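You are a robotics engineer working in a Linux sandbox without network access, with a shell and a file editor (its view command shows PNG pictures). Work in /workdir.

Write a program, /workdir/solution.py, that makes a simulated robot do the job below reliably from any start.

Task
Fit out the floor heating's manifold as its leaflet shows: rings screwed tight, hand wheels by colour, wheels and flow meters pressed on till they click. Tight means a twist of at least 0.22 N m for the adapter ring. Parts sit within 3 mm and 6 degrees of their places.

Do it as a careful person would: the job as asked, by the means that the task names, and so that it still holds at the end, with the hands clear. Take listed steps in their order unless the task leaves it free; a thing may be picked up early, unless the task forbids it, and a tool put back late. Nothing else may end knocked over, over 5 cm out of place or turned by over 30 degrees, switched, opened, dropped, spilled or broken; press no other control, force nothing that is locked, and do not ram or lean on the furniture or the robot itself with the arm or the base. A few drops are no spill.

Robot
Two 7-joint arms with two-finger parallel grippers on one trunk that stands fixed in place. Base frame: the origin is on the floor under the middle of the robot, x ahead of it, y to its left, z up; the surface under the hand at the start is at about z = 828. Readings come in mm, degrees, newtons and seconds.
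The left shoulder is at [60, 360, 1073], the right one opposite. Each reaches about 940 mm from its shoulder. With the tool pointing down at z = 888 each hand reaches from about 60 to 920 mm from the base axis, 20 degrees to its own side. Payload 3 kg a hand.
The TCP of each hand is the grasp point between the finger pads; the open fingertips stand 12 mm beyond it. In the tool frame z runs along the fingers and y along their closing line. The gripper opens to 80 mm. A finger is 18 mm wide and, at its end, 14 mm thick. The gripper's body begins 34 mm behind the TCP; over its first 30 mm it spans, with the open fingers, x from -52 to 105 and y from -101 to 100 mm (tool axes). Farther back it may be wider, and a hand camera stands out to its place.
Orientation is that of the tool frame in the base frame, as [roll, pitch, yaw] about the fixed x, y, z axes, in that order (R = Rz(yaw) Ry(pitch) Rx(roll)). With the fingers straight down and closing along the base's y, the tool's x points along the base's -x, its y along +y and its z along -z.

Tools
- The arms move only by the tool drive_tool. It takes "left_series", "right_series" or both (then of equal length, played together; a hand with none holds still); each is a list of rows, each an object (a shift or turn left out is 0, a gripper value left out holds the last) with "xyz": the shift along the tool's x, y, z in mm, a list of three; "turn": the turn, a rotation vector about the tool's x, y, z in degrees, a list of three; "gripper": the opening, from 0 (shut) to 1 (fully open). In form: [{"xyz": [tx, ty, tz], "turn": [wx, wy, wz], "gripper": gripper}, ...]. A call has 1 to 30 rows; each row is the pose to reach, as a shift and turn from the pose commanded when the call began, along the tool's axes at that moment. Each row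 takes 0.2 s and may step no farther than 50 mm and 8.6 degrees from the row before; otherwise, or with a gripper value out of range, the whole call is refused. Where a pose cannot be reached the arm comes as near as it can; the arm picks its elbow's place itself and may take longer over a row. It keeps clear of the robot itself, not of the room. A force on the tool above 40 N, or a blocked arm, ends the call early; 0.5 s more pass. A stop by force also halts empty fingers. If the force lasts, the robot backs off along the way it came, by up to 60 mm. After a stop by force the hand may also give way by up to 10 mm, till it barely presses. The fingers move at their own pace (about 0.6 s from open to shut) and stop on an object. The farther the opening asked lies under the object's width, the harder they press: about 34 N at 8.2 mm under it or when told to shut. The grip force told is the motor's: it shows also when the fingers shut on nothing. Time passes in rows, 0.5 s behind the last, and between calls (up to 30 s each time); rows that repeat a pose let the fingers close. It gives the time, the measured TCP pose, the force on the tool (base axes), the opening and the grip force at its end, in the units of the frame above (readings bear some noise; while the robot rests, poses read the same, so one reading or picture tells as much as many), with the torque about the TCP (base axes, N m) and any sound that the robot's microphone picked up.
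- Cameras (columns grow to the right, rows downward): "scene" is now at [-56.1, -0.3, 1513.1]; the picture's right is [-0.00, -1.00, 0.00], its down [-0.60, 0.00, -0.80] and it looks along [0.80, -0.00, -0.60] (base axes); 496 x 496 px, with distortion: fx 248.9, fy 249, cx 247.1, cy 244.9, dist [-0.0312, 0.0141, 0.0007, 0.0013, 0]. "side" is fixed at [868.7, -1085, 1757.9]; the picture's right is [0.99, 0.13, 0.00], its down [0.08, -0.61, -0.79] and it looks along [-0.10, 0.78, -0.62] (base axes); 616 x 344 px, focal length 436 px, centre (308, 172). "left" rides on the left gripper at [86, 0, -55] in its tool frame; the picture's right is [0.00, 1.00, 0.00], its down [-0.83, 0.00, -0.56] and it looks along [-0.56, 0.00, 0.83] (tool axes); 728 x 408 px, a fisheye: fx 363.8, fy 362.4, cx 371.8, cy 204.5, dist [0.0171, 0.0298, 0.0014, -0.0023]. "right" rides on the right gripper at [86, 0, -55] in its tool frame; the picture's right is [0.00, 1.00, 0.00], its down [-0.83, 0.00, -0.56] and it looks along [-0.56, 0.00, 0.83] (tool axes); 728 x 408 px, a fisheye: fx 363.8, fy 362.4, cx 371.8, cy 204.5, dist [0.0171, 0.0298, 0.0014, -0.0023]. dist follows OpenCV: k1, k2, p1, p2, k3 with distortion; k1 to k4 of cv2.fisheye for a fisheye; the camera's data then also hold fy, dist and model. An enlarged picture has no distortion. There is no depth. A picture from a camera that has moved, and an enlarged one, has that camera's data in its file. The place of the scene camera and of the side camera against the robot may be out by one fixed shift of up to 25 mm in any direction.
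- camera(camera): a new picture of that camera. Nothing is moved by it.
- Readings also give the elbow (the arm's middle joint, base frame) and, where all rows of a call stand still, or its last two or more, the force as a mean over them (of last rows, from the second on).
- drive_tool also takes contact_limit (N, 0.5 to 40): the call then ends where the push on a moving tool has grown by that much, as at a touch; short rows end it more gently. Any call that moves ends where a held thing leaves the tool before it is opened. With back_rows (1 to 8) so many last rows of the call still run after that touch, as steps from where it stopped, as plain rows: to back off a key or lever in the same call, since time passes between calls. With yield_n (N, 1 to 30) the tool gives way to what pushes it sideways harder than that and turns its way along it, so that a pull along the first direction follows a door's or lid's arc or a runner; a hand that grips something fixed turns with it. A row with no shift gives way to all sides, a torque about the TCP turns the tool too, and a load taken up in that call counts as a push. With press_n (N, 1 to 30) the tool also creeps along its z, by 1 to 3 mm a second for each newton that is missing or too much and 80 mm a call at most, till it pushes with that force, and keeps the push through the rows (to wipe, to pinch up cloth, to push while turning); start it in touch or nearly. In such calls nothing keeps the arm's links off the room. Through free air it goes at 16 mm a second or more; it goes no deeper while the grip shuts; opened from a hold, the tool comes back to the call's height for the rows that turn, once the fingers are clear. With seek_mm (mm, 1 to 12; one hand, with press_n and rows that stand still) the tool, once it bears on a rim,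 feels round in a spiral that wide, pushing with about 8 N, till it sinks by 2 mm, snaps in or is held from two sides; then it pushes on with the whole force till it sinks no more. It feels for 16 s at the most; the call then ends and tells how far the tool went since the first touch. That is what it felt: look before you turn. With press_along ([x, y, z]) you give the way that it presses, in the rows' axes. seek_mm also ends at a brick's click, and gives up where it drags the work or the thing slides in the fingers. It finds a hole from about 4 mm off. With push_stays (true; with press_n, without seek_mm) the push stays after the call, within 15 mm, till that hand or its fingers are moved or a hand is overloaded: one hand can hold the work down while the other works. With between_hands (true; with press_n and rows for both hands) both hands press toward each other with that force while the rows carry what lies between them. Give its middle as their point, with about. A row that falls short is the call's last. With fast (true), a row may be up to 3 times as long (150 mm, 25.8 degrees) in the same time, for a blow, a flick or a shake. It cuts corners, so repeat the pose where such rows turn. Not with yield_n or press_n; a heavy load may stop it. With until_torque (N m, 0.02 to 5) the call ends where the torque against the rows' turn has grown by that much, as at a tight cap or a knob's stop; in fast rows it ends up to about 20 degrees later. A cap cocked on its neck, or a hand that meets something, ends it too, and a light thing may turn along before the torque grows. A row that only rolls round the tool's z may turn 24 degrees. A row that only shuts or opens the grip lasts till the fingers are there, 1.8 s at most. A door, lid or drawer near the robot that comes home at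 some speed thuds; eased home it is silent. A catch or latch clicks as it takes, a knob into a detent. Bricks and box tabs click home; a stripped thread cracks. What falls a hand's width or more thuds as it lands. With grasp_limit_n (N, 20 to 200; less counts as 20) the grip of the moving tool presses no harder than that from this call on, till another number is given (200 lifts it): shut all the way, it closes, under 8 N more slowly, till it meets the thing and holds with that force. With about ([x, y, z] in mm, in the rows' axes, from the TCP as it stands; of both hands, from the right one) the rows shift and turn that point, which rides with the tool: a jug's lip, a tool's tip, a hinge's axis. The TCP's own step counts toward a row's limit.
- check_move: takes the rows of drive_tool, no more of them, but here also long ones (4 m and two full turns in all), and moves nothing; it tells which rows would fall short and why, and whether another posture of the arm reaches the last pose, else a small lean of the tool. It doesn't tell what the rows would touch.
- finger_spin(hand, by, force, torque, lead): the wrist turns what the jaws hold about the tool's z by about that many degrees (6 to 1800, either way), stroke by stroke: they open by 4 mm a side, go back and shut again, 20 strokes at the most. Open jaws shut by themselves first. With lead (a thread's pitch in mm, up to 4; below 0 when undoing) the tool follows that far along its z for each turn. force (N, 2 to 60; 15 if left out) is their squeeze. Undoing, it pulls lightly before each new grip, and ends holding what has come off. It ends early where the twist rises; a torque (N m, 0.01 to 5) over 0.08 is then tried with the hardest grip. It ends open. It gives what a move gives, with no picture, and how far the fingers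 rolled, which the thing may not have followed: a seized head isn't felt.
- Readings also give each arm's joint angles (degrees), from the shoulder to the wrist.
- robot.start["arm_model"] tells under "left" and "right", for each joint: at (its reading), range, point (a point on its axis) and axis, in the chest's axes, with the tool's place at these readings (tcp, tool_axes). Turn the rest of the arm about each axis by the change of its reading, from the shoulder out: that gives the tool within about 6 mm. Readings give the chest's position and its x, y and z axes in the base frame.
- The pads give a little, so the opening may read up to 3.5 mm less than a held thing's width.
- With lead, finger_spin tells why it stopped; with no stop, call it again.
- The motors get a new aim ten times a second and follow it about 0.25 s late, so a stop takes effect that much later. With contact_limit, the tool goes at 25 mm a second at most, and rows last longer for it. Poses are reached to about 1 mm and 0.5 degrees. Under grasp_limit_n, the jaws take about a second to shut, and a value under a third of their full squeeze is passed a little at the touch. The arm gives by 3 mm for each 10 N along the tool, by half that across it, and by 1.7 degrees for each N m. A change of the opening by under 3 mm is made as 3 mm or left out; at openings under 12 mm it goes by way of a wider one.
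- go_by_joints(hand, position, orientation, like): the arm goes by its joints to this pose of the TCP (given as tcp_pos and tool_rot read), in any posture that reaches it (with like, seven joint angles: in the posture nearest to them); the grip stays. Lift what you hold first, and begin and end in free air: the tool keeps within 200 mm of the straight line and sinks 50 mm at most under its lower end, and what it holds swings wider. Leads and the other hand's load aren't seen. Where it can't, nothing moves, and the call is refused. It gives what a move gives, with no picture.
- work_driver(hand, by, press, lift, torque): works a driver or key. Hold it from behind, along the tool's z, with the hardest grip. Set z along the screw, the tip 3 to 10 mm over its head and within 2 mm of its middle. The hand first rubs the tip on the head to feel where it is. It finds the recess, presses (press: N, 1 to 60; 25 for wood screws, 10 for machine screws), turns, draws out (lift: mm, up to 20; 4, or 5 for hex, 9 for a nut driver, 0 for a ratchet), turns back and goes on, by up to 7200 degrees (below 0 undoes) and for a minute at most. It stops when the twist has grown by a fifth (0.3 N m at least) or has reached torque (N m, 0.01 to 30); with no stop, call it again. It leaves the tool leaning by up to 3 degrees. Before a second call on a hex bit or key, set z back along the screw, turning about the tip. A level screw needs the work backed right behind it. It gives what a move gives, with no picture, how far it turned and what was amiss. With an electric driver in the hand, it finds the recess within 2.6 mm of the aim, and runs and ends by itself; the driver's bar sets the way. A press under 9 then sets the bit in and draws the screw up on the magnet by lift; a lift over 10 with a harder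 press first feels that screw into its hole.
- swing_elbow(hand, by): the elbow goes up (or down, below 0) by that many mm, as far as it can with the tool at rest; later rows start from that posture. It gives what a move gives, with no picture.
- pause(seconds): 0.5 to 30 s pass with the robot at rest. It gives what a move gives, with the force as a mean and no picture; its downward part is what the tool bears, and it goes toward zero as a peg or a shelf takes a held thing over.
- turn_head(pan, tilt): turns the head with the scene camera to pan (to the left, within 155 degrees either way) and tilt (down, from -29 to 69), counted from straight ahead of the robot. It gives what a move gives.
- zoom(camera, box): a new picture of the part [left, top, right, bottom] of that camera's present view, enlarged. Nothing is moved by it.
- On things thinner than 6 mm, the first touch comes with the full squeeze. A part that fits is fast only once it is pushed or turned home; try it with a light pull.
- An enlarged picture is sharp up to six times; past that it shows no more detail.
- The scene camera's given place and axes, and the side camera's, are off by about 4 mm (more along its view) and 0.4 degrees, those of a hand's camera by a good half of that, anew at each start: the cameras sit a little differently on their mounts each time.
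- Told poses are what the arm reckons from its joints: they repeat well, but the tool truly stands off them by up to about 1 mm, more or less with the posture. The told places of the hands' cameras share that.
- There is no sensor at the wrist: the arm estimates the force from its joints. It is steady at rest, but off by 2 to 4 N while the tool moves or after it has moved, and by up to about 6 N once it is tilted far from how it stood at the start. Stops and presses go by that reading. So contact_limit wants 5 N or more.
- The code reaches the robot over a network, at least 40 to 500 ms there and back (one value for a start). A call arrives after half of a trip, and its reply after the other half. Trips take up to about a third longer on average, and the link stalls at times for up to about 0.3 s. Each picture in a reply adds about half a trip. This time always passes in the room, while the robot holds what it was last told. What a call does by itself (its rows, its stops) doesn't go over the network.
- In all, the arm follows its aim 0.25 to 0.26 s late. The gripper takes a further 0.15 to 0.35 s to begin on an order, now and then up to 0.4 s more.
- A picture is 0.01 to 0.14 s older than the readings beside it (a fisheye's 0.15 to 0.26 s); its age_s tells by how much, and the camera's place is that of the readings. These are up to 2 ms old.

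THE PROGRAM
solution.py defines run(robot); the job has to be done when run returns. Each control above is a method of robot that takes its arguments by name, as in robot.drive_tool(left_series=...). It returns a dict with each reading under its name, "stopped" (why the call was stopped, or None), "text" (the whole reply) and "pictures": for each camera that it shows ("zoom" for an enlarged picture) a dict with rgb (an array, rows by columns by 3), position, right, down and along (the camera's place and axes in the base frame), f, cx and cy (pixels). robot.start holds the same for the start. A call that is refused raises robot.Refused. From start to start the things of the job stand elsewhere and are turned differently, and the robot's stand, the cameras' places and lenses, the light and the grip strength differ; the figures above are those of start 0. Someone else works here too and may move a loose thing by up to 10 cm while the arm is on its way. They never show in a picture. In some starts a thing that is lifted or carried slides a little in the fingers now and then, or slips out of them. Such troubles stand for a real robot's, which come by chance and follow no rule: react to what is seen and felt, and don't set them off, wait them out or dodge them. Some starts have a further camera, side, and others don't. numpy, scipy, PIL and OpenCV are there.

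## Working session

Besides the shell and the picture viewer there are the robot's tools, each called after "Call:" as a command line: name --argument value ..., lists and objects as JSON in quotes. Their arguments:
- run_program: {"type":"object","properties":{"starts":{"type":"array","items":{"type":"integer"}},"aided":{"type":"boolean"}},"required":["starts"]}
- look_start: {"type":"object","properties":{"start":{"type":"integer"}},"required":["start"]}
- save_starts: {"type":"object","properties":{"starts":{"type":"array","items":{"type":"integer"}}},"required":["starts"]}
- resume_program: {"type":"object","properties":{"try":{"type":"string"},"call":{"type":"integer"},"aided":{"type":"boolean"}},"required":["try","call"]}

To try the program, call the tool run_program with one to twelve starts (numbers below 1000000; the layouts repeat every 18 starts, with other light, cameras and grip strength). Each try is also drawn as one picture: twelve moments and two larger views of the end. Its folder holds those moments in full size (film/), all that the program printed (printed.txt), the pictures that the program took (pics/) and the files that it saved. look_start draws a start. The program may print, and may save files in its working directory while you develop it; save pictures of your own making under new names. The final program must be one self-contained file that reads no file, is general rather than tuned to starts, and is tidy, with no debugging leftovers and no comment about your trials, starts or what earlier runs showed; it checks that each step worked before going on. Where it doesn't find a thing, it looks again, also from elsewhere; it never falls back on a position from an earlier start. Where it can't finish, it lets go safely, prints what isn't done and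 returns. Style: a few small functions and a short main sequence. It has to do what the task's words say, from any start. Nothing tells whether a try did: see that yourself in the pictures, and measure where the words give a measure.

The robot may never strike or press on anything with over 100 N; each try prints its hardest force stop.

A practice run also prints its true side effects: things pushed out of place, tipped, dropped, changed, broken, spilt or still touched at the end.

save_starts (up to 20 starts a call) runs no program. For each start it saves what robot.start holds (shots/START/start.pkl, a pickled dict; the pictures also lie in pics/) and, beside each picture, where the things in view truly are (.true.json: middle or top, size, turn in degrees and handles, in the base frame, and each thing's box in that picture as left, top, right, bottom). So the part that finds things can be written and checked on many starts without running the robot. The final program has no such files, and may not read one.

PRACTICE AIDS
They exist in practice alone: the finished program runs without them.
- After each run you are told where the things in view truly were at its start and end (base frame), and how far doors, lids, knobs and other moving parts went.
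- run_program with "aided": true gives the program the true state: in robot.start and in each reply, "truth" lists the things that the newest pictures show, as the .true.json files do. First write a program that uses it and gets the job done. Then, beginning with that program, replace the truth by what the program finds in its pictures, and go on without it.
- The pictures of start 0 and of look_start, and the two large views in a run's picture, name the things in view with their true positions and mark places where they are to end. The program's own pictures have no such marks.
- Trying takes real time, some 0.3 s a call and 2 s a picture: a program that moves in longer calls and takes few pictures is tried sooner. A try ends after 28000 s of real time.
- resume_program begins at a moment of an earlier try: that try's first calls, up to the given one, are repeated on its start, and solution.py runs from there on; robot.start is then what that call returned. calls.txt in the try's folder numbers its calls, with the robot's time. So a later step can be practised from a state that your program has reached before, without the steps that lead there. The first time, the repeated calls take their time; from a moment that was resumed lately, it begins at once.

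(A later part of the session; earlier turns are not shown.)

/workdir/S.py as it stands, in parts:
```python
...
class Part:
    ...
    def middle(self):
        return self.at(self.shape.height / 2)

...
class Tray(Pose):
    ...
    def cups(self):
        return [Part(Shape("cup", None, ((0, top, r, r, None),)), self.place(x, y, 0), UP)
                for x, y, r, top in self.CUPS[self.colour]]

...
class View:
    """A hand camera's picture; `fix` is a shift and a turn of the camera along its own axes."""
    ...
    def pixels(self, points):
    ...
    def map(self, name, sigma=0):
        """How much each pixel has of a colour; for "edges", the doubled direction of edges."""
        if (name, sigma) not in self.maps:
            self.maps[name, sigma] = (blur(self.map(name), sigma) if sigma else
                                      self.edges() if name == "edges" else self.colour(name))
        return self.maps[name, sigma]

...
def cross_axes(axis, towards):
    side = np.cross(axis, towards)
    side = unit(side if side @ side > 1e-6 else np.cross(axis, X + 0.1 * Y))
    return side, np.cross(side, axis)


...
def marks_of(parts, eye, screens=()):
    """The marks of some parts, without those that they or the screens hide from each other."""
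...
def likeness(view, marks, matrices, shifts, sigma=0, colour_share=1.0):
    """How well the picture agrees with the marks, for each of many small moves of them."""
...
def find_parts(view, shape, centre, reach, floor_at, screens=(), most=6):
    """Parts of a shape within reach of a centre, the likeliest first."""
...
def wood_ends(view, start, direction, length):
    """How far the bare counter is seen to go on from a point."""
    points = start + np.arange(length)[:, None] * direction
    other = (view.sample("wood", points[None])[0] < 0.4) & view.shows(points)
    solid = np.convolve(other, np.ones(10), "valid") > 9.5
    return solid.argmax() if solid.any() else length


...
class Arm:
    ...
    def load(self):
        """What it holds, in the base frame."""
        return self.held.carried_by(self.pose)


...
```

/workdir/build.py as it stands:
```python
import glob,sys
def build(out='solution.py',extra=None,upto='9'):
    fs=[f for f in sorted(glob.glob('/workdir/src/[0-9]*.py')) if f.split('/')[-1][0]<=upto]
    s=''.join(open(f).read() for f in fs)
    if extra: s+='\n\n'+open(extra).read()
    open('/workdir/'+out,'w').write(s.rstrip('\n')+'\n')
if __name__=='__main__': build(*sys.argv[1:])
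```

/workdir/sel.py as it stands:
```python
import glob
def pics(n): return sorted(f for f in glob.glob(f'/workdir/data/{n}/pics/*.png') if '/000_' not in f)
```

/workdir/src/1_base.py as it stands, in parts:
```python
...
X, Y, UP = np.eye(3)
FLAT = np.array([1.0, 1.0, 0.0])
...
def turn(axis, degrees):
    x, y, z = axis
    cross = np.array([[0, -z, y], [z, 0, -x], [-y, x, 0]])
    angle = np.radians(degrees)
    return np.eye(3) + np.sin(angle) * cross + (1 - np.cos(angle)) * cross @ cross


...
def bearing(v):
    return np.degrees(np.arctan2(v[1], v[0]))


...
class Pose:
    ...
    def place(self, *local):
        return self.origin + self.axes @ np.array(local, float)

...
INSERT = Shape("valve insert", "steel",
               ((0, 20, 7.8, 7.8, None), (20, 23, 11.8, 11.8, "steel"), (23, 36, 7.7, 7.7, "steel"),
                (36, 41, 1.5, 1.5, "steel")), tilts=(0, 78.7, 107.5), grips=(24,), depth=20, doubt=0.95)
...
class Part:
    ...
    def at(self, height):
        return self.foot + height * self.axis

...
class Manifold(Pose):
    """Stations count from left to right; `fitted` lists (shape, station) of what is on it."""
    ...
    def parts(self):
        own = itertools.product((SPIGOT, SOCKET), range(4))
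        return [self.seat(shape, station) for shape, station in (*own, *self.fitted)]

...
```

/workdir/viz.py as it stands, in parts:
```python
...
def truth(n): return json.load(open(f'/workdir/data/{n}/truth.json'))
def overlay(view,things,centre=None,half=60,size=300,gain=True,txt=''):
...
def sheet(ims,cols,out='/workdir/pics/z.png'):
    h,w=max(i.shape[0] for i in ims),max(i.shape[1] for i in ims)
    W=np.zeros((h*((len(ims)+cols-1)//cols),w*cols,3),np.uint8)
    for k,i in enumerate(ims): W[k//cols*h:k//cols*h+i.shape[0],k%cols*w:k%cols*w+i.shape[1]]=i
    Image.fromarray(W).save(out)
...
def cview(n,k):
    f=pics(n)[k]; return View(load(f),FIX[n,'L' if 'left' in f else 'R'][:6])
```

```bash
cd /workdir && cat >> viz.py <<'EOF'
import glob
def picmap(run):
    calls=[int(l.split()[0]) for l in open(f'/workdir/runs/{run}/calls.txt') if 'camera' in l]
    fs=sorted([f for f in glob.glob(f'/workdir/runs/{run}/pics/*.png') if not f.split('/')[-1].startswith('000')],key=lambda f:int(f.split('/')[-1].split('_')[0]))
    return dict(zip(calls[::-1],fs[::-1]))
def crops(run,calls,box=(250,130,500,330),cols=4,w=400,gamma=1):
    m=picmap(run); ims=[]
    for c in calls:
        im=Image.open(m[c]).convert('RGB').crop(box); im=np.array(im.resize((w,int(w*im.height/im.width)),Image.BICUBIC))
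        im=((im/255)**gamma*255).astype(np.uint8)
        cv2.putText(im,str(c),(3,14),0,.5,(255,255,0)); ims.append(im)
    sheet(ims,cols)
EOF
python3 -c "
from viz import *
crops('022_start2',[51,63,76,138,147,174,208,117,122,151,156,178,182,225,253,257],(270,130,470,290),4,350)"
```

```text
(no output)
```

View /workdir/pics/z.png

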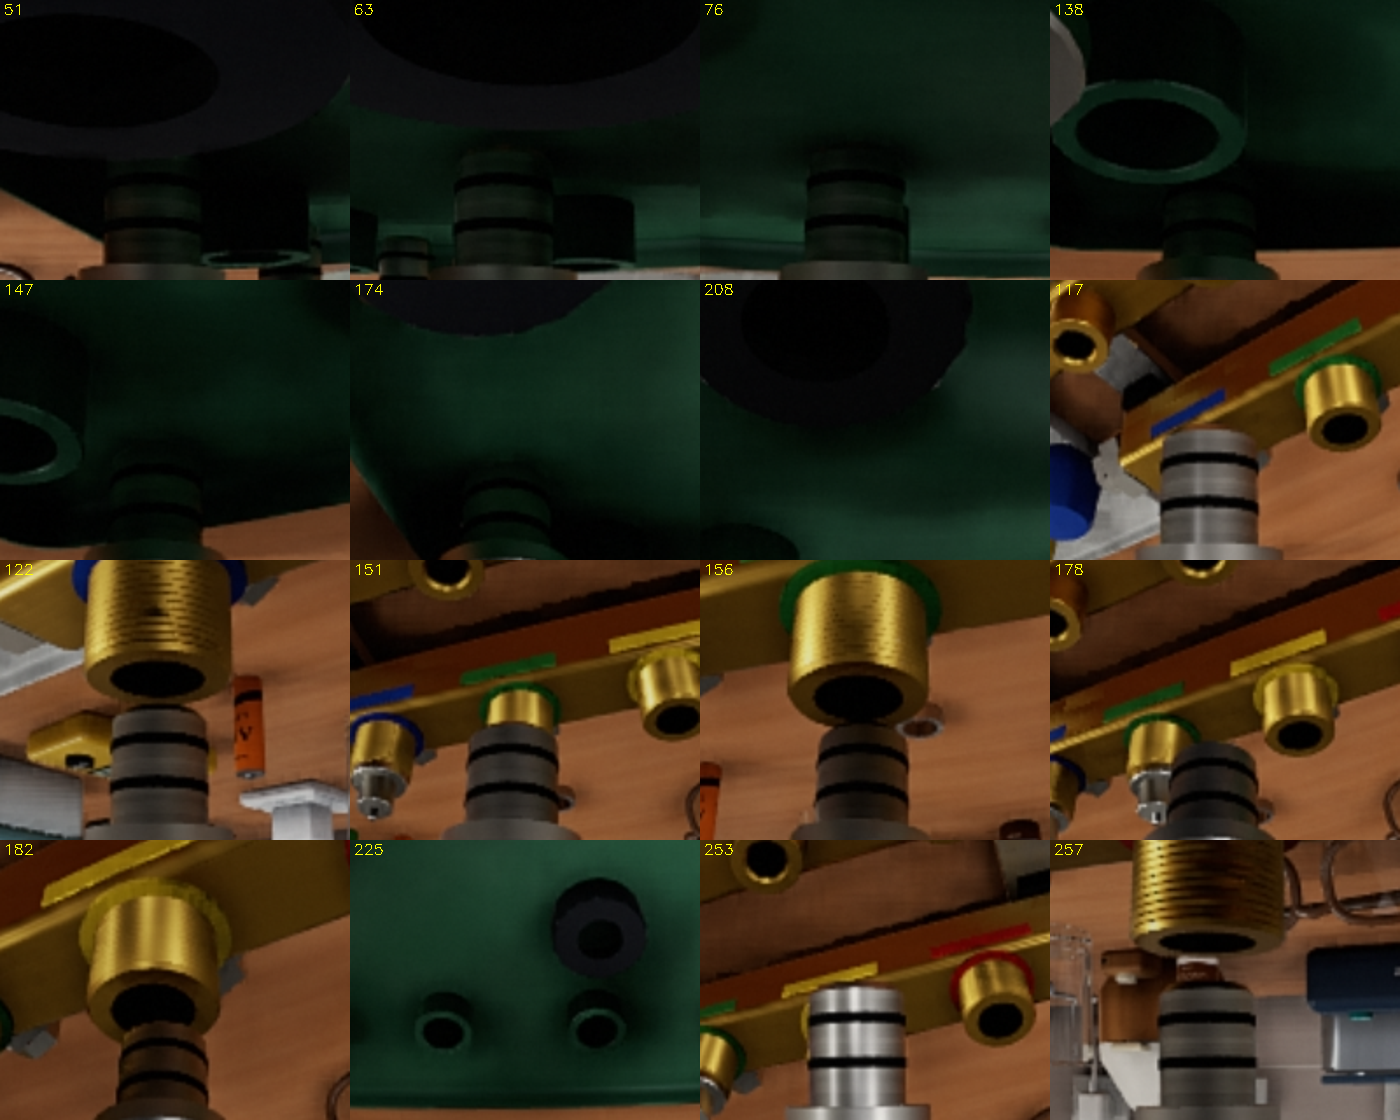

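```bash
cd /workdir && python3 -c "
from viz import *
crops('022_start2',[199,201,208,211,213,221,225,231,237,239],(0,0,728,408),2,700,.7)"; sed -n '/fit adapter ring 3/,$p' runs/022_start2/log.txt | cut -c1-230 | grep -v "choose fit\|set_jaws" | tail -62
```

```text
[ 320  522]     see/check_load d[ 0.6 -0.3 -0.1] turn 0.0 s1.47
[ 321  523]     feel_to True miss [-0.2 -0.7  6.7] F[-0.9  1.6  0.4]
[ 326  530]   view_manifold <[743.8 -78.9 828. ] y-2.1 s1.60>
[ 326  530]   see/confirm d[ 0.8 -0.1  0. ] turn 0.0 s1.45
[ 326  530] -- done step 8
[ 326  530] fit adapter ring 1
[ 328  534]   survey ada[725. 150.]t0:2.06 ada[695. 346.]t0:2.00
[ 328  534]   pick left <opt 0.7 at [724.6 149.9 848.6] h-72 lean12 span35+16>
[ 330  539]     see/seen_again d[0.  0.4 0. ] turn 0.0 s2.01
[ 334  545]     feel_to False miss [0.3 0.3 0.1] F[-0.7  1.5  0.3]
[ 336  546]     see/seen_again d[-0.5  1.   0. ] turn 0.0 s1.77
[ 338  550]   put_in left 1
[ 340  553]     view_manifold <[744.2 -78.6 828. ] y-2.0 s1.61>
[ 340  553]     see/check_load d[ 1.6 -0.3 -1.1] turn 0.6 s1.45
[ 345  559]     see/check_load d[ 1.1 -0.2 -0.4] turn 0.6 s1.42
[ 346  561]     feel_to True miss [-0.2 -0.9  6.5] F[ 1.1 -1.8 -0.2]
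[ 351  567]   view_manifold <[744.3 -78.1 828. ] y-2.1 s1.58>
[ 351  567]   see/confirm d[ 0.9 -0.2  0. ] turn 0.0 s1.49
[ 351  567] -- done step 9
[ 351  567] fit adapter ring 0
[ 353  571]   survey ada[695. 346.]t0:2.04
[ 353  571]   pick left <opt 5.4 at [694.8 346.3 855.6] h72 lean12 span35+16>
[ 355  577]     see/seen_again d[-1.  -0.9  0. ] turn 0.0 s1.97
[ 359  584]     feel_to False miss [-0.3  0.4  0.9] F[ 0.  -0.8 -0.9]
[ 363  587]     see/seen_again d[-0.4 -0.4  0. ] turn 0.0 s1.47
[ 365  591]   put_in left 0
[ 367  594]     view_manifold <[744.6 -78.5 828. ] y-1.9 s1.49>
[ 367  594]     see/check_load d[ 0.2 -0.  -0.8] turn 0.7 s1.46
[ 370  598]     see/check_load d[ 1.4 -0.5 -0.6] turn 0.6 s1.54
[ 370  598]     TROUBLE the adapter ring has slid in the fingers
[ 371  600] fit adapter ring 0
[ 371  600]   put_in left 0
[ 373  602]     view_manifold <[744.3 -78.3 828. ] y-2.1 s1.49>
[ 373  602]     see/check_load d[ 0.4 -0.  -0.3] turn 0.1 s1.45
[ 376  606]     see/check_load d[-0.4  0.  -0.1] turn 0.3 s1.59
[ 377  608]     feel_to True miss [ 0.5 -1.  10.2] F[-1.9  1.8 -1.1]
[ 378  613]     * drive_tool [787.1, 12.1, 928.1] [-179.9, 12.7, -179.6] F [0.9, -0.6, 0.9] M [-0.13, 0.14, -0.07] w 34.8 g 22.7 stopped in row 2 (left hand): it sank and bears again, or is held from two sides; the commanded pose 
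[ 383  619]   view_manifold <[744.4 -78.4 828. ] y-2.1 s1.54>
[ 383  619]   see/confirm d[-0.2  0.1  0. ] turn 0.0 s1.56
[ 383  619] -- done step 10
[ 383  619] screw_tight 0
[ 383  619]   TROUBLE the left hand finds no room to screw the ring
[ 383  619] screw_tight 0
[ 383  619]   TROUBLE the left hand finds no room to screw the ring
[ 383  619] screw_tight 0
[ 383  619]   TROUBLE the left hand finds no room to screw the ring
[ 383  619] screw_tight 0
[ 383  619]   TROUBLE the left hand finds no room to screw the ring
[ 383  619] screw_tight 0
[ 383  619]   TROUBLE the left hand finds no room to screw the ring
[ 383  619] screw_tight 0
[ 383  619]   TROUBLE the left hand finds no room to screw the ring
[ 383  619] give_up the left hand finds no room to screw the ring
[ 383  619]   slide_manifold 781.99
[ 383  619]     choose move the manifold <opt 0.0 at [670.3 -75.6 868. ] h-2 lean0 span80+0>
[ 386  628]     view_manifold <[744.4 -80.2 828. ] y-2.2 s1.52>
[ 386  628]     choose move the manifold <opt 0.0 at [670.3 -77.4 868. ] h-2 lean0 span80+0>
[ 389  634]     feel_to False miss [-0.2  0.1  0.3] F[-0.3  1.3  0. ]
[ 393  641]     * drive_tool [704.9, -75.9, 868.9] [-179.8, -0.1, 177.9] F [-1.6, -0.2, 0.4] M [0.14, -0.09, 0.02] w 79.9 g 0.0  the force on the tool passed its limit at 40 N (the readings are from after the stop); the commanded 
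[ 394  642]     * drive_tool [692.3, -75.4, 867.7] [-179.7, -0.1, 177.9] F [-0.1, 0.2, 1.0] M [0.09, -0.02, 0.08] w 79.9 g 0.0  []
[ 397  646]     view_manifold <[766.1 -79.8 828. ] y-2.1 s1.61>
[ 397  646]     TROUBLE the manifold has not come alongTraceback (most recent call last):
  File "<string>", line 3, in <module>
    crops('022_start2',[199,201,208,211,213,221,225,231,237,239],(0,0,728,408),2,700,.7)
    ~~~~~^^^^^^^^^^^^^^^^^^^^^^^^^^^^^^^^^^^^^^^^^^^^^^^^^^^^^^^^^^^^^^^^^^^^^^^^^^^^^^^
  File "/workdir/viz.py", line 39, in crops
    im=Image.open(m[c]).convert('RGB').crop(box); im=np.array(im.resize((w,int(w*im.height/im.width)),Image.BICUBIC))
                  ~^^^
KeyError: 231
```

View /workdir/pics/z.png

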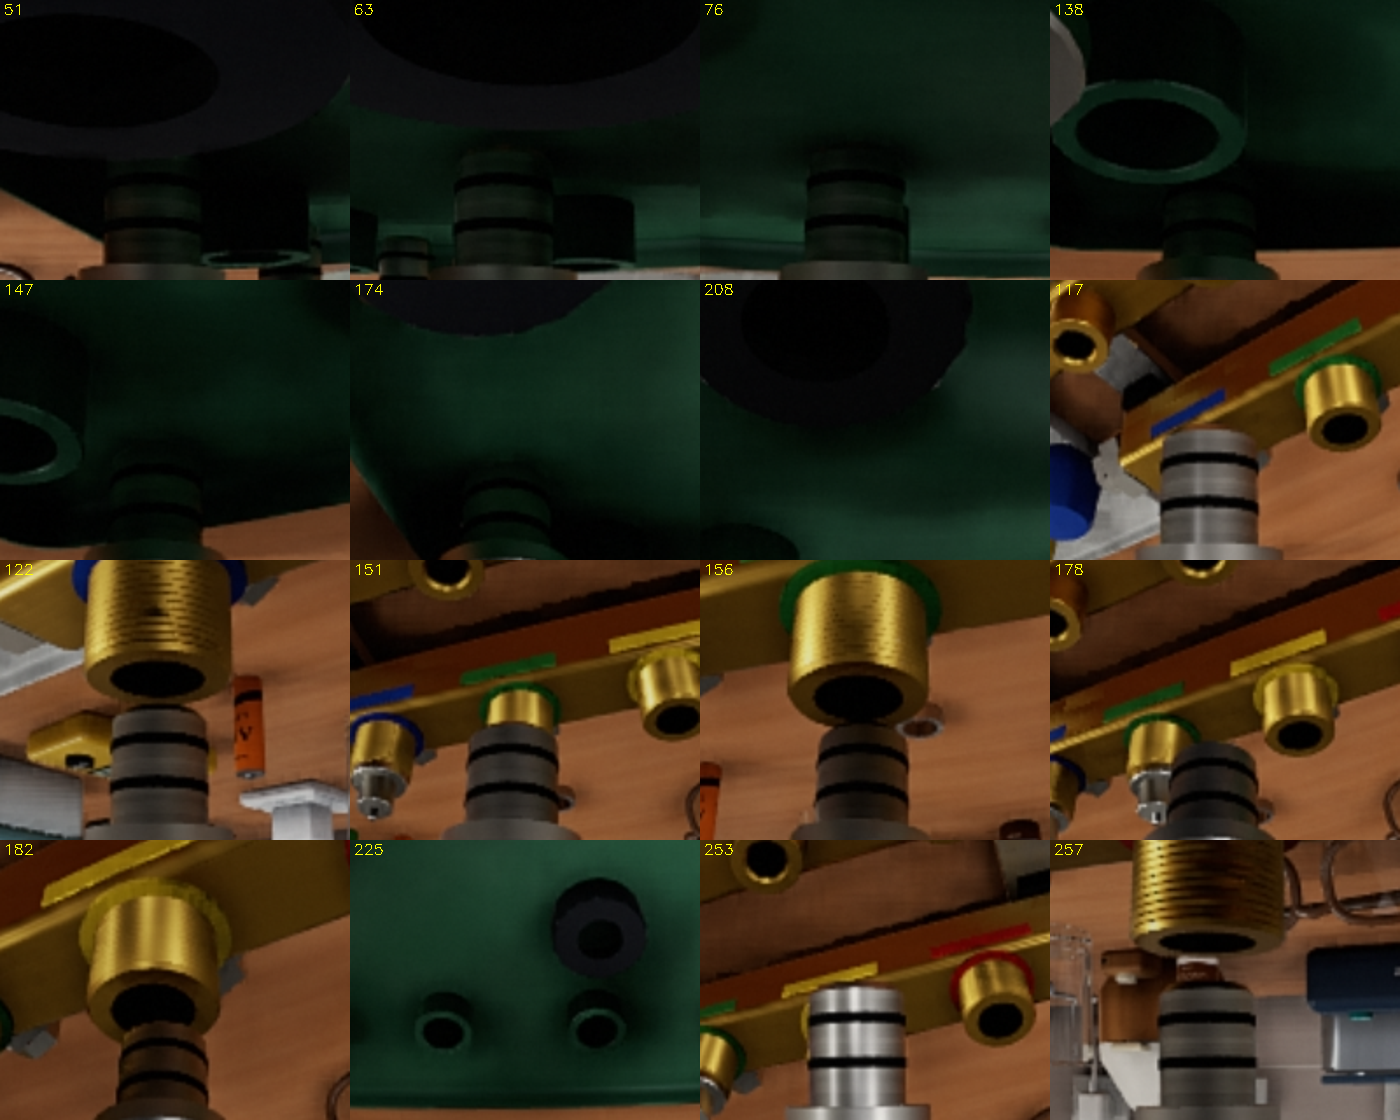

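```bash
cd /workdir && python3 -c "
from viz import *
m=picmap('022_start2'); print([c for c in sorted(m) if 198<c<243])
crops('022_start2',[201,208,211,213,225,237],(0,0,728,408),2,700,.7)"
```

```text
[199, 201, 208, 211, 213, 215, 221, 225, 233, 235, 237, 239, 242]
```

View /workdir/pics/z.png

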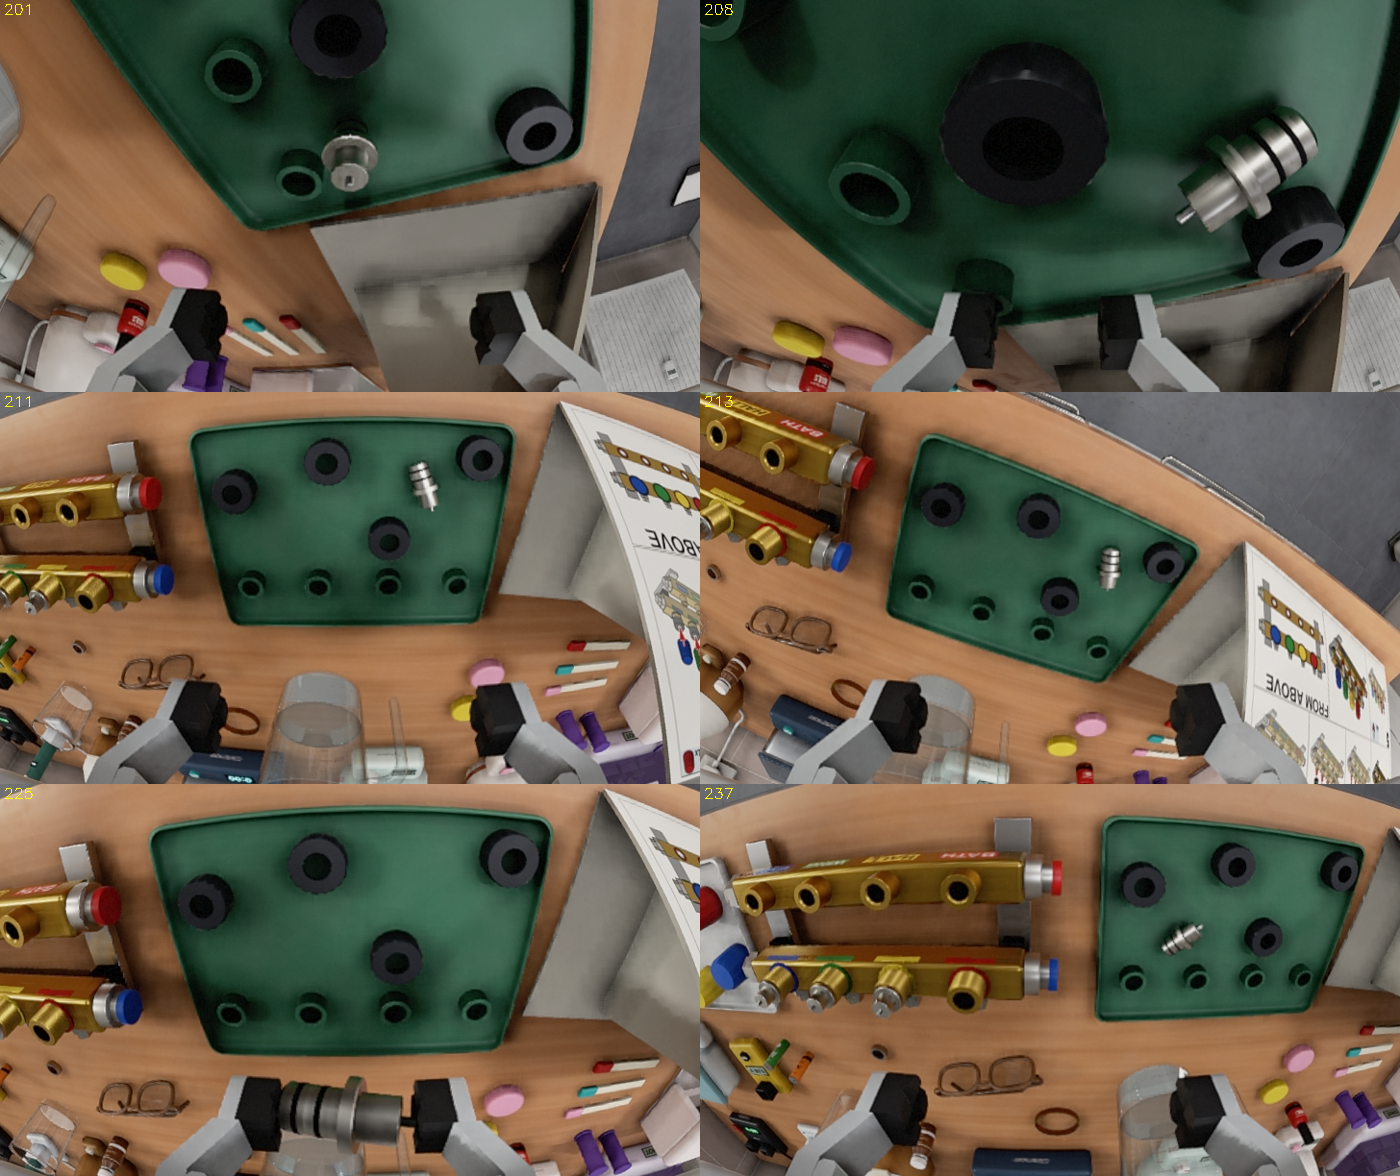

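```bash
cd /workdir && cat >> viz.py <<'EOF'
def ckfix(run):
    f=sorted(glob.glob(f'/workdir/runs/{run}/ck_*.pkl'))[0]; return pickle.load(open(f,'rb'))
def rview(run,call,_c={}):
    if run not in _c: _c[run]=(picmap(run),ckfix(run))
    m,c=_c[run]; f=m[call]; return View(load(f),c['fix']['left' if 'left' in f else 'right'])
EOF
cat > t20.py <<'EOF'
from viz import *
R='022_start2'
v=rview(R,208)
fl=lambda p:832.
ps=find_parts(v,INSERT,np.array([720,302,832.]),(30,30),fl,most=3)
for p in ps: print(p.foot,p.tilt,bearing(p.axis),p.score)
p=ps[0]
ims=[overlay(v,[p],p.middle,30,500)]
# profile along axis
side,front=cross_axes(p.axis,v.eye-p.middle)
hs=np.arange(-2,24,.25)
pts=np.array([[p.at(h)+7.8*(np.cos(a)*front+np.sin(a)*side) for h in hs] for a in np.radians([-30,-15,0,15,30])])
uv=v.pixels(pts).astype(np.float32); g=cv2.remap(v.rgb.mean(2),uv,None,cv2.INTER_LINEAR).mean(0)
print([(h,round(float(x),2)) for h,x in zip(hs,g)][::2])
v=rview(R,221)
ps=find_parts(v,INSERT,np.array([720,302,832.]),(30,30),fl,most=3)
for p in ps: print(p.foot,p.tilt,bearing(p.axis),p.score)
ims.append(overlay(v,[ps[0]],p.middle,30,500))
sheet(ims,2)
EOF
python3 t20.py
```

```text
[701.6  293.9  839.65] 78.7 22.733333333333334 1.1840765551680135
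[726.86 368.93 850.17] 107.50000000000001 42.33333333333333 0.8089681668355063
[712.71 315.38 839.65] 78.7 -125.0666666666667 0.572811823999314
[(np.float64(-2.0), 0.27), (np.float64(-1.5), 0.27), (np.float64(-1.0), 0.27), (np.float64(-0.5), 0.26), (np.float64(0.0), 0.26), (np.float64(0.5), 0.27), (np.float64(1.0), 0.18), (np.float64(1.5), 0.1), (np.float64(2.0), 0.45), (np.float64(2.5), 0.46), (np.float64(3.0), 0.45), (np.float64(3.5), 0.45), (np.float64(4.0), 0.48), (np.float64(4.5), 0.48), (np.float64(5.0), 0.46), (np.float64(5.5), 0.1), (np.float64(6.0), 0.02), (np.float64(6.5), 0.02), (np.float64(7.0), 0.22), (np.float64(7.5), 0.44), (np.float64(8.0), 0.44), (np.float64(8.5), 0.45), (np.float64(9.0), 0.46), (np.float64(9.5), 0.46), (np.float64(10.0), 0.46), (np.float64(10.5), 0.47), (np.float64(11.0), 0.47), (np.float64(11.5), 0.46), (np.float64(12.0), 0.4), (np.float64(12.5), 0.03), (np.float64(13.0), 0.02), (np.float64(13.5), 0.01), (np.float64(14.0), 0.32), (np.float64(14.5), 0.42), (np.float64(15.0), 0.43), (np.float64(15.5), 0.42), (np.float64(16.0), 0.44), (np.float64(16.5), 0.43), (np.float64(17.0), 0.43), (np.float64(17.5), 0.43), (np.float64(18.0), 0.43), (np.float64(18.5), 0.43), (np.float64(19.0), 0.45), (np.float64(19.5), 0.54), (np.float64(20.0), 0.53), (np.float64(20.5), 0.52), (np.float64(21.0), 0.51), (np.float64(21.5), 0.52), (np.float64(22.0), 0.5), (np.float64(22.5), 0.51), (np.float64(23.0), 0.27), (np.float64(23.5), 0.12)]
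[701.32 297.23 839.65] 78.7 18.733333333333334 1.1934147855177384
[798.1  289.52 839.65] 78.7 145.66666666666669 0.9260390092076236
[700.03 295.76 839.65] 78.7 -136.26666666666674 0.722104306221268
```

View /workdir/pics/z.png

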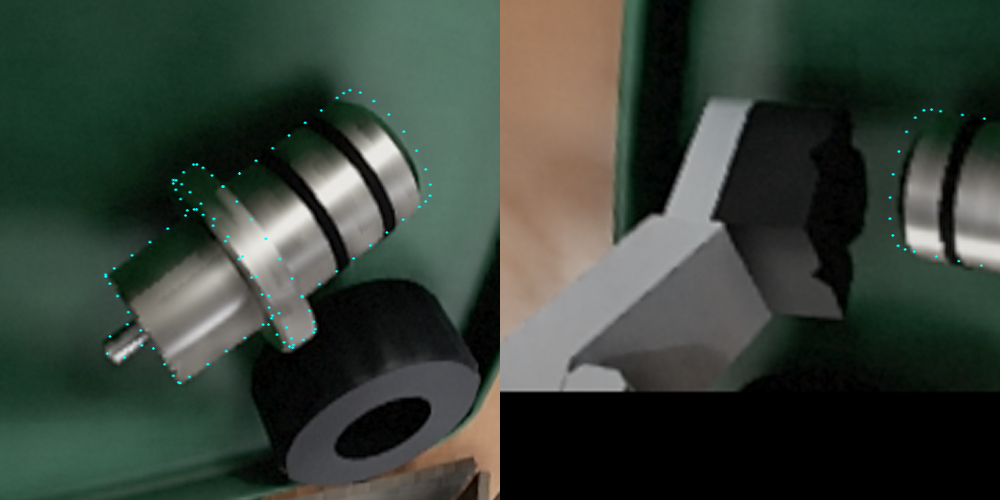

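```bash
cd /workdir && cat t14.py | head -40; python3 - <<'EOF'
import pickle
r=pickle.load(open('/workdir/trays.pkl','rb')); print(type(r), list(r.items())[:2] if isinstance(r,dict) else r[:2])
EOF
cat sel.py; head -c 600 data/0/truth.json
```

```text
from viz import *
TR=pickle.load(open('trays.pkl','rb'))
COLOURS['teal']=(190,25,.12,.6,.3,2)
for n in range(18):
    T=Tray(*TR[n,'white tray'],colour='white tray'); xs=np.arange(100,300,1.); line=f'{n:2d} '
    def first(v,name,z,y,T,sign=1):
        m=v.sample(name,np.array([[T.place(x,y,z) for x in xs]]))[0]; m=(m>.5) if sign>0 else (m<.3)
        k=np.convolve(m,np.ones(6),'valid')>=6; k[:6]=0; return xs[k.argmax()]-99 if k.any() else 999
    V=[cview(n,1),cview(n,3),View(load(f'data/{n}/pics/000_scene.png'))]
    y=T.local(np.array([0,0,0]))[1]*0-105
    line+=f"scale gap {first(V[1],'wood',0,y,T,-1):.0f} teal@z "+' '.join(f"{z}:{first(V[0],'teal',z,y,T):.0f}/{first(V[1],'teal',z,y,T):.0f}" for z in (40,55,70))
    G=Tray(*TR[n,'green tray'],colour='green tray'); v=cview(n,2)
    line+=f"  jug gap {min(first(v,'wood',0,y,G,-1) for y in range(-60,61,10)):.0f}"
    ys=np.arange(134,260.); g=[]
    for x in range(-140,121,20):
        m=v.sample('wood',np.array([[G.place(x,y,0) for y in ys]]))[0]<.4; k=np.convolve(m,np.ones(10),'valid')>=10; g.append(int(ys[k.argmax()]-130) if k.any() else 99)
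    print(line,' leaflet',g)
<class 'dict'> [((0, 'green tray'), (array([654.3152, 302.136 , 828.    ]), array([[ 0.99825291, -0.05908569,  0.        ],
       [ 0.05908569,  0.99825291,  0.        ],
       [ 0.        ,  0.        ,  1.        ]]))), ((0, 'white tray'), (array([ 665.3584, -351.328 ,  828.    ]), array([[ 0.98982265,  0.14230646,  0.        ],
       [-0.14230646,  0.98982265,  0.        ],
       [ 0.        ,  0.        ,  1.        ]])))]
import glob
def pics(n): return sorted(f for f in glob.glob(f'/workdir/data/{n}/pics/*.png') if '/000_' not in f)
[{"name": "heating manifold", "centre": [711.0, -13.0, 868.0], "size": [316.0, 156.0, 80.0], "yaw": -91.0, "tilt": 0, "foot_top_z": [828.0, 908.0]}, {"name": "valve insert", "centre": [662.0, 281.0, 852.0], "size": [24.0, 24.0, 41.0], "yaw": 93.0, "tilt": 0, "foot_top_z": [832.0, 873.0]}, {"name": "valve insert", "centre": [724.0, 333.0, 852.0], "size": [24.0, 24.0, 41.0], "yaw": -8.0, "tilt": 0, "foot_top_z": [832.0, 873.0]}, {"name": "valve insert", "centre": [746.0, 276.0, 852.0], "size": [24.0, 24.0, 41.0], "yaw": 138.0, "tilt": 0, "foot_top_z": [832.0, 873.0]}, {"name": "valve insert", "c
```

```bash
cd /workdir && cat > t21.py <<'EOF'
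from viz import *
import S
TR=pickle.load(open('trays.pkl','rb'))
R='022_start2'; fl=lambda p:832.
def variant(stem,lines):
    return replace(INSERT,bands=((0,1.6,6.6,7.8,None),(1.6,20,7.8,7.8,stem),*INSERT.bands[1:]),lines=lines)
L4=((5.2,7.9),(7,7.9),(12.2,7.9),(14,7.9)); L2=((6.1,7.9),(13.1,7.9))
V={'old':INSERT,'L4':variant(None,L4),'L2':variant(None,L2),'L2s':variant('steel',L2),'L4s':variant('steel',L4)}
c=ckfix(R); T=Tray(*c['trays']['left'][:2],colour='green tray')
cases=[(rview(R,k),T,[p]) for ks,p in (((211,213,215),(721,302)),((233,235,237,239,242),(769,190))) for k in ks]
for name,sh in V.items():
    out=[]
    for v,T_,tr in cases:
        ps=find_parts(v,sh,T_.origin,(112,140),fl,T_.cups(),4)
        good=[p for p in ps if np.linalg.norm(p.middle[:2]-tr[0])<9]; bad=[p.score for p in ps if p not in good]
        out.append(f"{good[0].score if good else 0:.2f}{'' if not good or good[0].tilt==78.7 else '?'}/{max(bad+[0]):.2f}")
    tru=[];fal=[]
    for n in range(0,18,2):
        T_=Tray(*TR[n,'green tray'],colour='green tray'); v=cview(n,2)
        tr=[t['centre'][:2] for t in truth(n) if t['name']=='valve insert']
        for p in find_parts(v,sh,T_.origin,(112,140),fl,T_.cups(),6):
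            (tru if min(np.linalg.norm(p.middle[:2]-t) for t in tr)<4 else fal).append(p.score)
    print(name,' '.join(out),'| standing',len(tru),np.sort(tru)[:4],np.median(tru).round(2),'false',np.sort(fal)[-3:],flush=True)
EOF
time python3 t21.py
```

```text
old 0.93/0.77 0.96/0.77 1.18/0.88 0.83?/0.77 1.05/0.81 0.94/0.85 1.00/0.76 0.95/0.97 | standing 36 [1.07 1.2  1.26 1.29] 1.49 false [0.76 0.84 0.87]
L4 0.92/0.74 0.96/0.73 1.29/0.74 0.83/0.74 1.04/0.78 0.92/0.74 1.01/0.73 1.05/0.93 | standing 36 [1.01 1.09 1.18 1.22] 1.41 false [0.71 0.74 0.8 ]
L2 0.91/0.72 0.97/0.75 1.20/0.80 0.82/0.74 1.06/0.80 0.94/0.74 1.01/0.73 1.01/0.95 | standing 36 [1.05 1.13 1.21 1.27] 1.46 false [0.73 0.77 0.82]
L2s 0.90/0.71 0.97/0.81 1.15/0.70 0.82/0.68 1.03/0.84 0.89/0.79 0.95/0.71 0.99/0.96 | standing 36 [0.93 0.97 1.05 1.09] 1.32 false [0.79 0.8  0.81]
L4s 0.94/0.69 0.97/0.79 1.24/0.69 0.85/0.68 1.02/0.83 0.87/0.84 0.96/0.70 1.00/0.97 | standing 35 [0.88 0.93 1.02 1.04] 1.28 false [0.77 0.79 1.16]
real	0m59.100s
user	0m59.043s
sys	0m0.503s
```

```bash
cd /workdir && cat > t22.py <<'EOF'
from viz import *
R='022_start2'; fl=lambda p:832.
L4=((5.2,7.9),(7,7.9),(12.2,7.9),(14,7.9))
sh=replace(INSERT,bands=((0,1.6,6.6,7.8,None),(1.6,20,7.8,7.8,None),*INSERT.bands[1:]),lines=L4)
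ims=[]
for ks,p in (((211,213,215),(721,302)),((233,235,237,239,242),(769,190))):
  for k in ks:
    v=rview(R,k); q=find_parts(v,sh,np.array([*p,832.]),(10,10),fl,(),2)[0]
    m=marks_of([q],v.eye); I=np.eye(3)[None]; z=np.zeros((1,3))
    e=likeness(v,m,I,z,0,0)[0]
    ims.append(overlay(v,[q],q.middle,30,340,txt=f'{k} s{q.score:.2f} e{e:.2f} b{bearing(q.axis):.0f}'))
    v2=View(v.picture); v2.eye,v2.axes=v.eye,v.axes; v2.rgb=np.dstack([v.map('steel')]*3)
    ims.append(overlay(v2,[],q.middle,30,340))
sheet(ims,4)
EOF
python3 t22.py
```

```text
(no output)
```

View /workdir/pics/z.png

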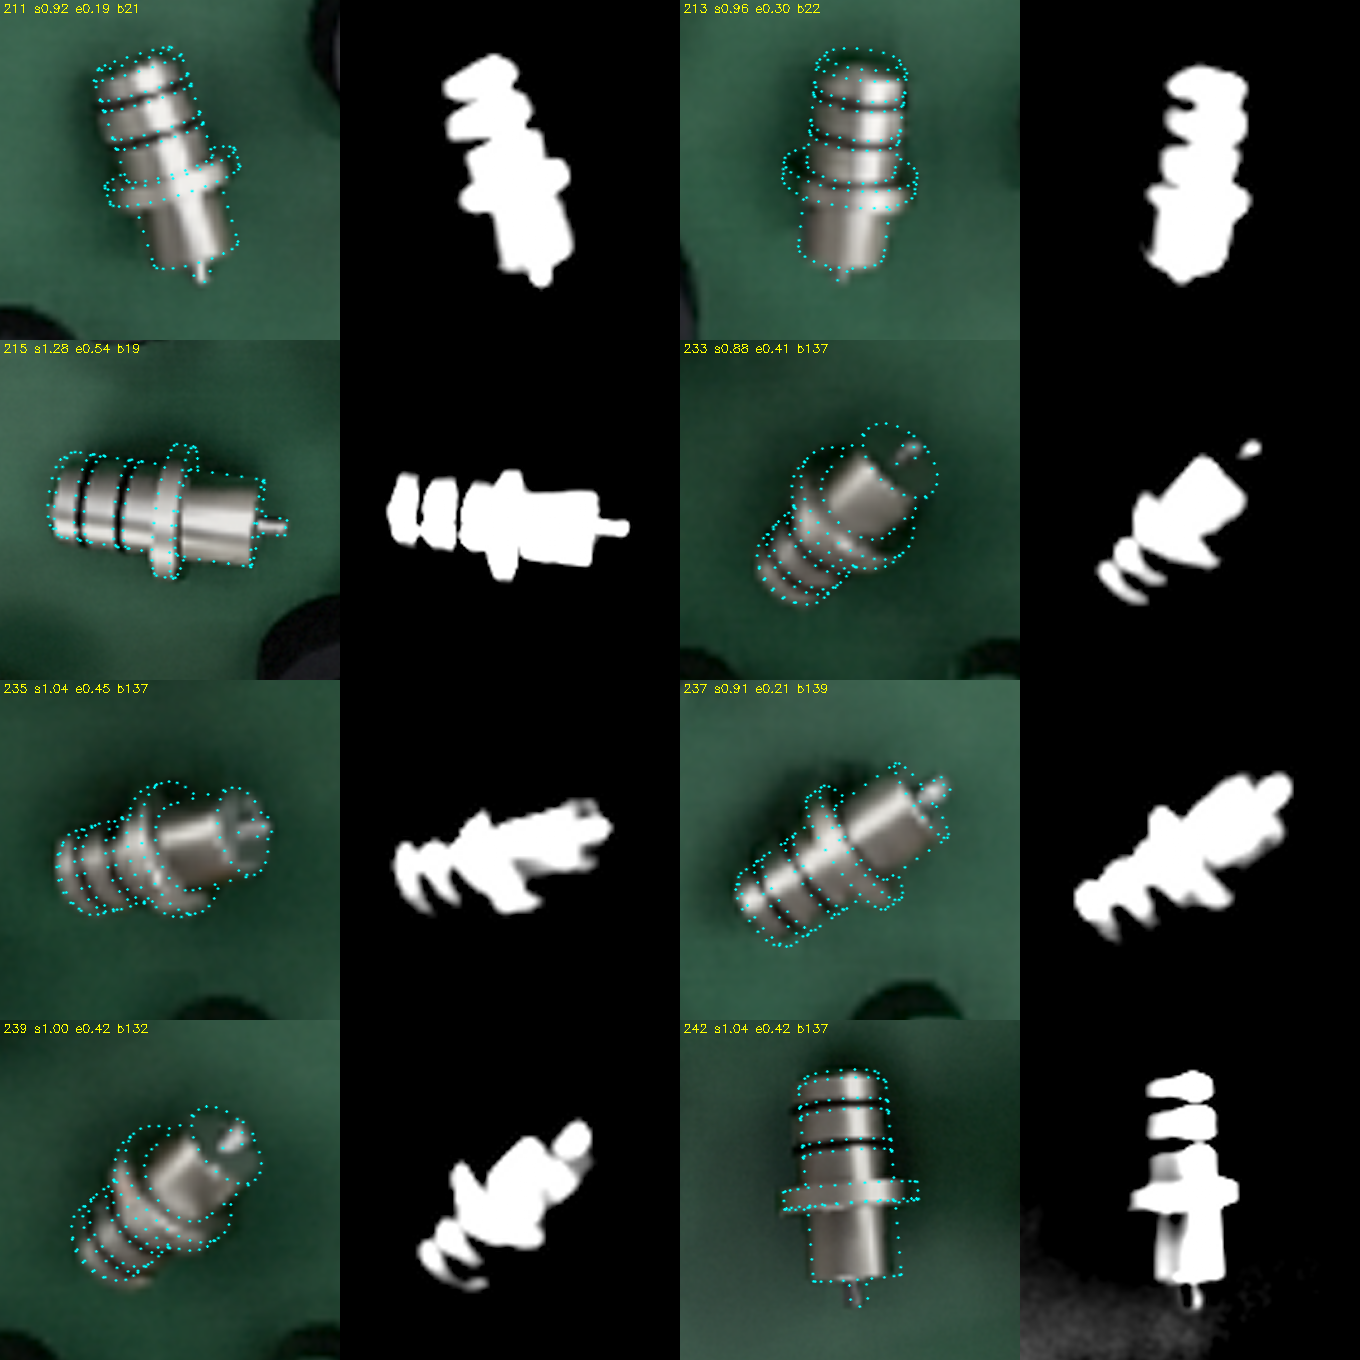

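```bash
cd /workdir && cat > t23.py <<'EOF'
from viz import *
ims=[]
for n in range(18):
    t=truth(n)[0]; M=Manifold(np.array([*t['centre'][:2],828.]),turn(UP,t['yaw']+90))
    vs=[cview(n,k) for k in range(4,10)]
    e=[[wood_ends(v,M.place(-85,y,0),-X,150) for v in vs] for y in (-105,0,105)]
    far=np.array([[np.linalg.norm((s.foot-np.array([60,y,0]))*FLAT) for y in (360,-360)] for s in M.parts()[:4]])
    print(n,t['centre'][:2],t['yaw']+90,'near',far.min(1).round(),'max',far.max().round(),e if far.min(1).max()>770 or far.max()>870 else np.median(e))
    if n in (2,8,12,14): ims.append(overlay(vs[0],[np.array([M.place(x,y,0) for x in (-85,-105,-125,-145,-165,-185) for y in (-105,0,105)])],None,size=700))
sheet(ims,2)
EOF
python3 t23.py | sed 's/np.int64//g; s/[()]//g'
```

```text
0 [711.0, -13.0] -1.0 near [749. 774. 761. 736.] max 834.0 [[150, 102, 150, 150, 150, 104], [150, 105, 150, 150, 43, 150], [150, 150, 48, 150, 108, 150]]
1 [701.0, 22.0] -2.0 near [729. 750. 766. 738.] max 834.0 101.0
2 [782.0, -80.0] -2.0 near [843. 825. 802. 783.] max 930.0 [[150, 57, 150, 150, 150, 73], [150, 77, 77, 150, 73, 150], [150, 150, 79, 150, 78, 150]]
3 [710.0, -15.0] -2.0 near [751. 774. 758. 733.] max 833.0 [[150, 101, 150, 150, 150, 101], [150, 105, 150, 150, 45, 150], [150, 150, 107, 150, 108, 150]]
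4 [698.0, 78.0] 0.0 near [706. 725. 749. 763.] max 863.0 150.0
5 [689.0, 88.0] 2.0 near [691. 711. 737. 763.] max 860.0 150.0
6 [700.0, 90.0] 3.0 near [699. 720. 746. 775.] max 869.0 [[53, 50, 150, 150, 150, 50], [150, 45, 45, 150, 27, 45], [150, 150, 39, 150, 39, 150]]
7 [616.0, -21.0] 10.0 near [646. 684. 680. 664.] max 770.0 150.0
8 [805.0, 80.0] -1.0 near [811. 826. 846. 858.] max 951.0 [[150, 52, 150, 150, 150, 97], [150, 99, 150, 150, 64, 150], [150, 150, 46, 150, 81, 150]]
9 [732.0, -74.0] 2.0 near [788. 781. 760. 743.] max 889.0 [[150, 60, 150, 150, 150, 79], [150, 76, 150, 150, 33, 150], [150, 150, 72, 150, 72, 150]]
10 [716.0, -69.0] -2.0 near [778. 769. 743. 722.] max 870.0 [[150, 56, 150, 150, 150, 56], [150, 61, 60, 150, 39, 60], [150, 150, 55, 150, 63, 150]]
11 [664.0, -57.0] -1.0 near [724. 727. 700. 678.] max 822.0 150.0
12 [789.0, -10.0] -2.0 near [823. 844. 833. 809.] max 897.0 [[150, 79, 150, 150, 150, 81], [150, 84, 150, 150, 83, 150], [150, 150, 86, 150, 88, 150]]
13 [651.0, 122.0] -2.0 near [653. 667. 687. 712.] max 857.0 50.0
14 [808.0, -67.0] -1.0 near [859. 854. 832. 813.] max 945.0 [[150, 90, 150, 150, 150, 101], [150, 103, 150, 150, 46, 150], [150, 150, 85, 150, 103, 150]]
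15 [694.0, -83.0] 3.0 near [756. 742. 722. 706.] max 865.0 43.5
16 [790.0, 77.0] -8.0 near [809. 818. 831. 831.] max 943.0 [[150, 69, 150, 150, 150, 70], [150, 85, 84, 150, 52, 150], [150, 150, 86, 150, 79, 150]]
17 [695.0, 80.0] 10.0 near [685. 713. 746. 779.] max 852.0 [[150, 108, 150, 150, 150, 110], [150, 91, 150, 150, 91, 92], [150, 150, 72, 150, 73, 150]]
```

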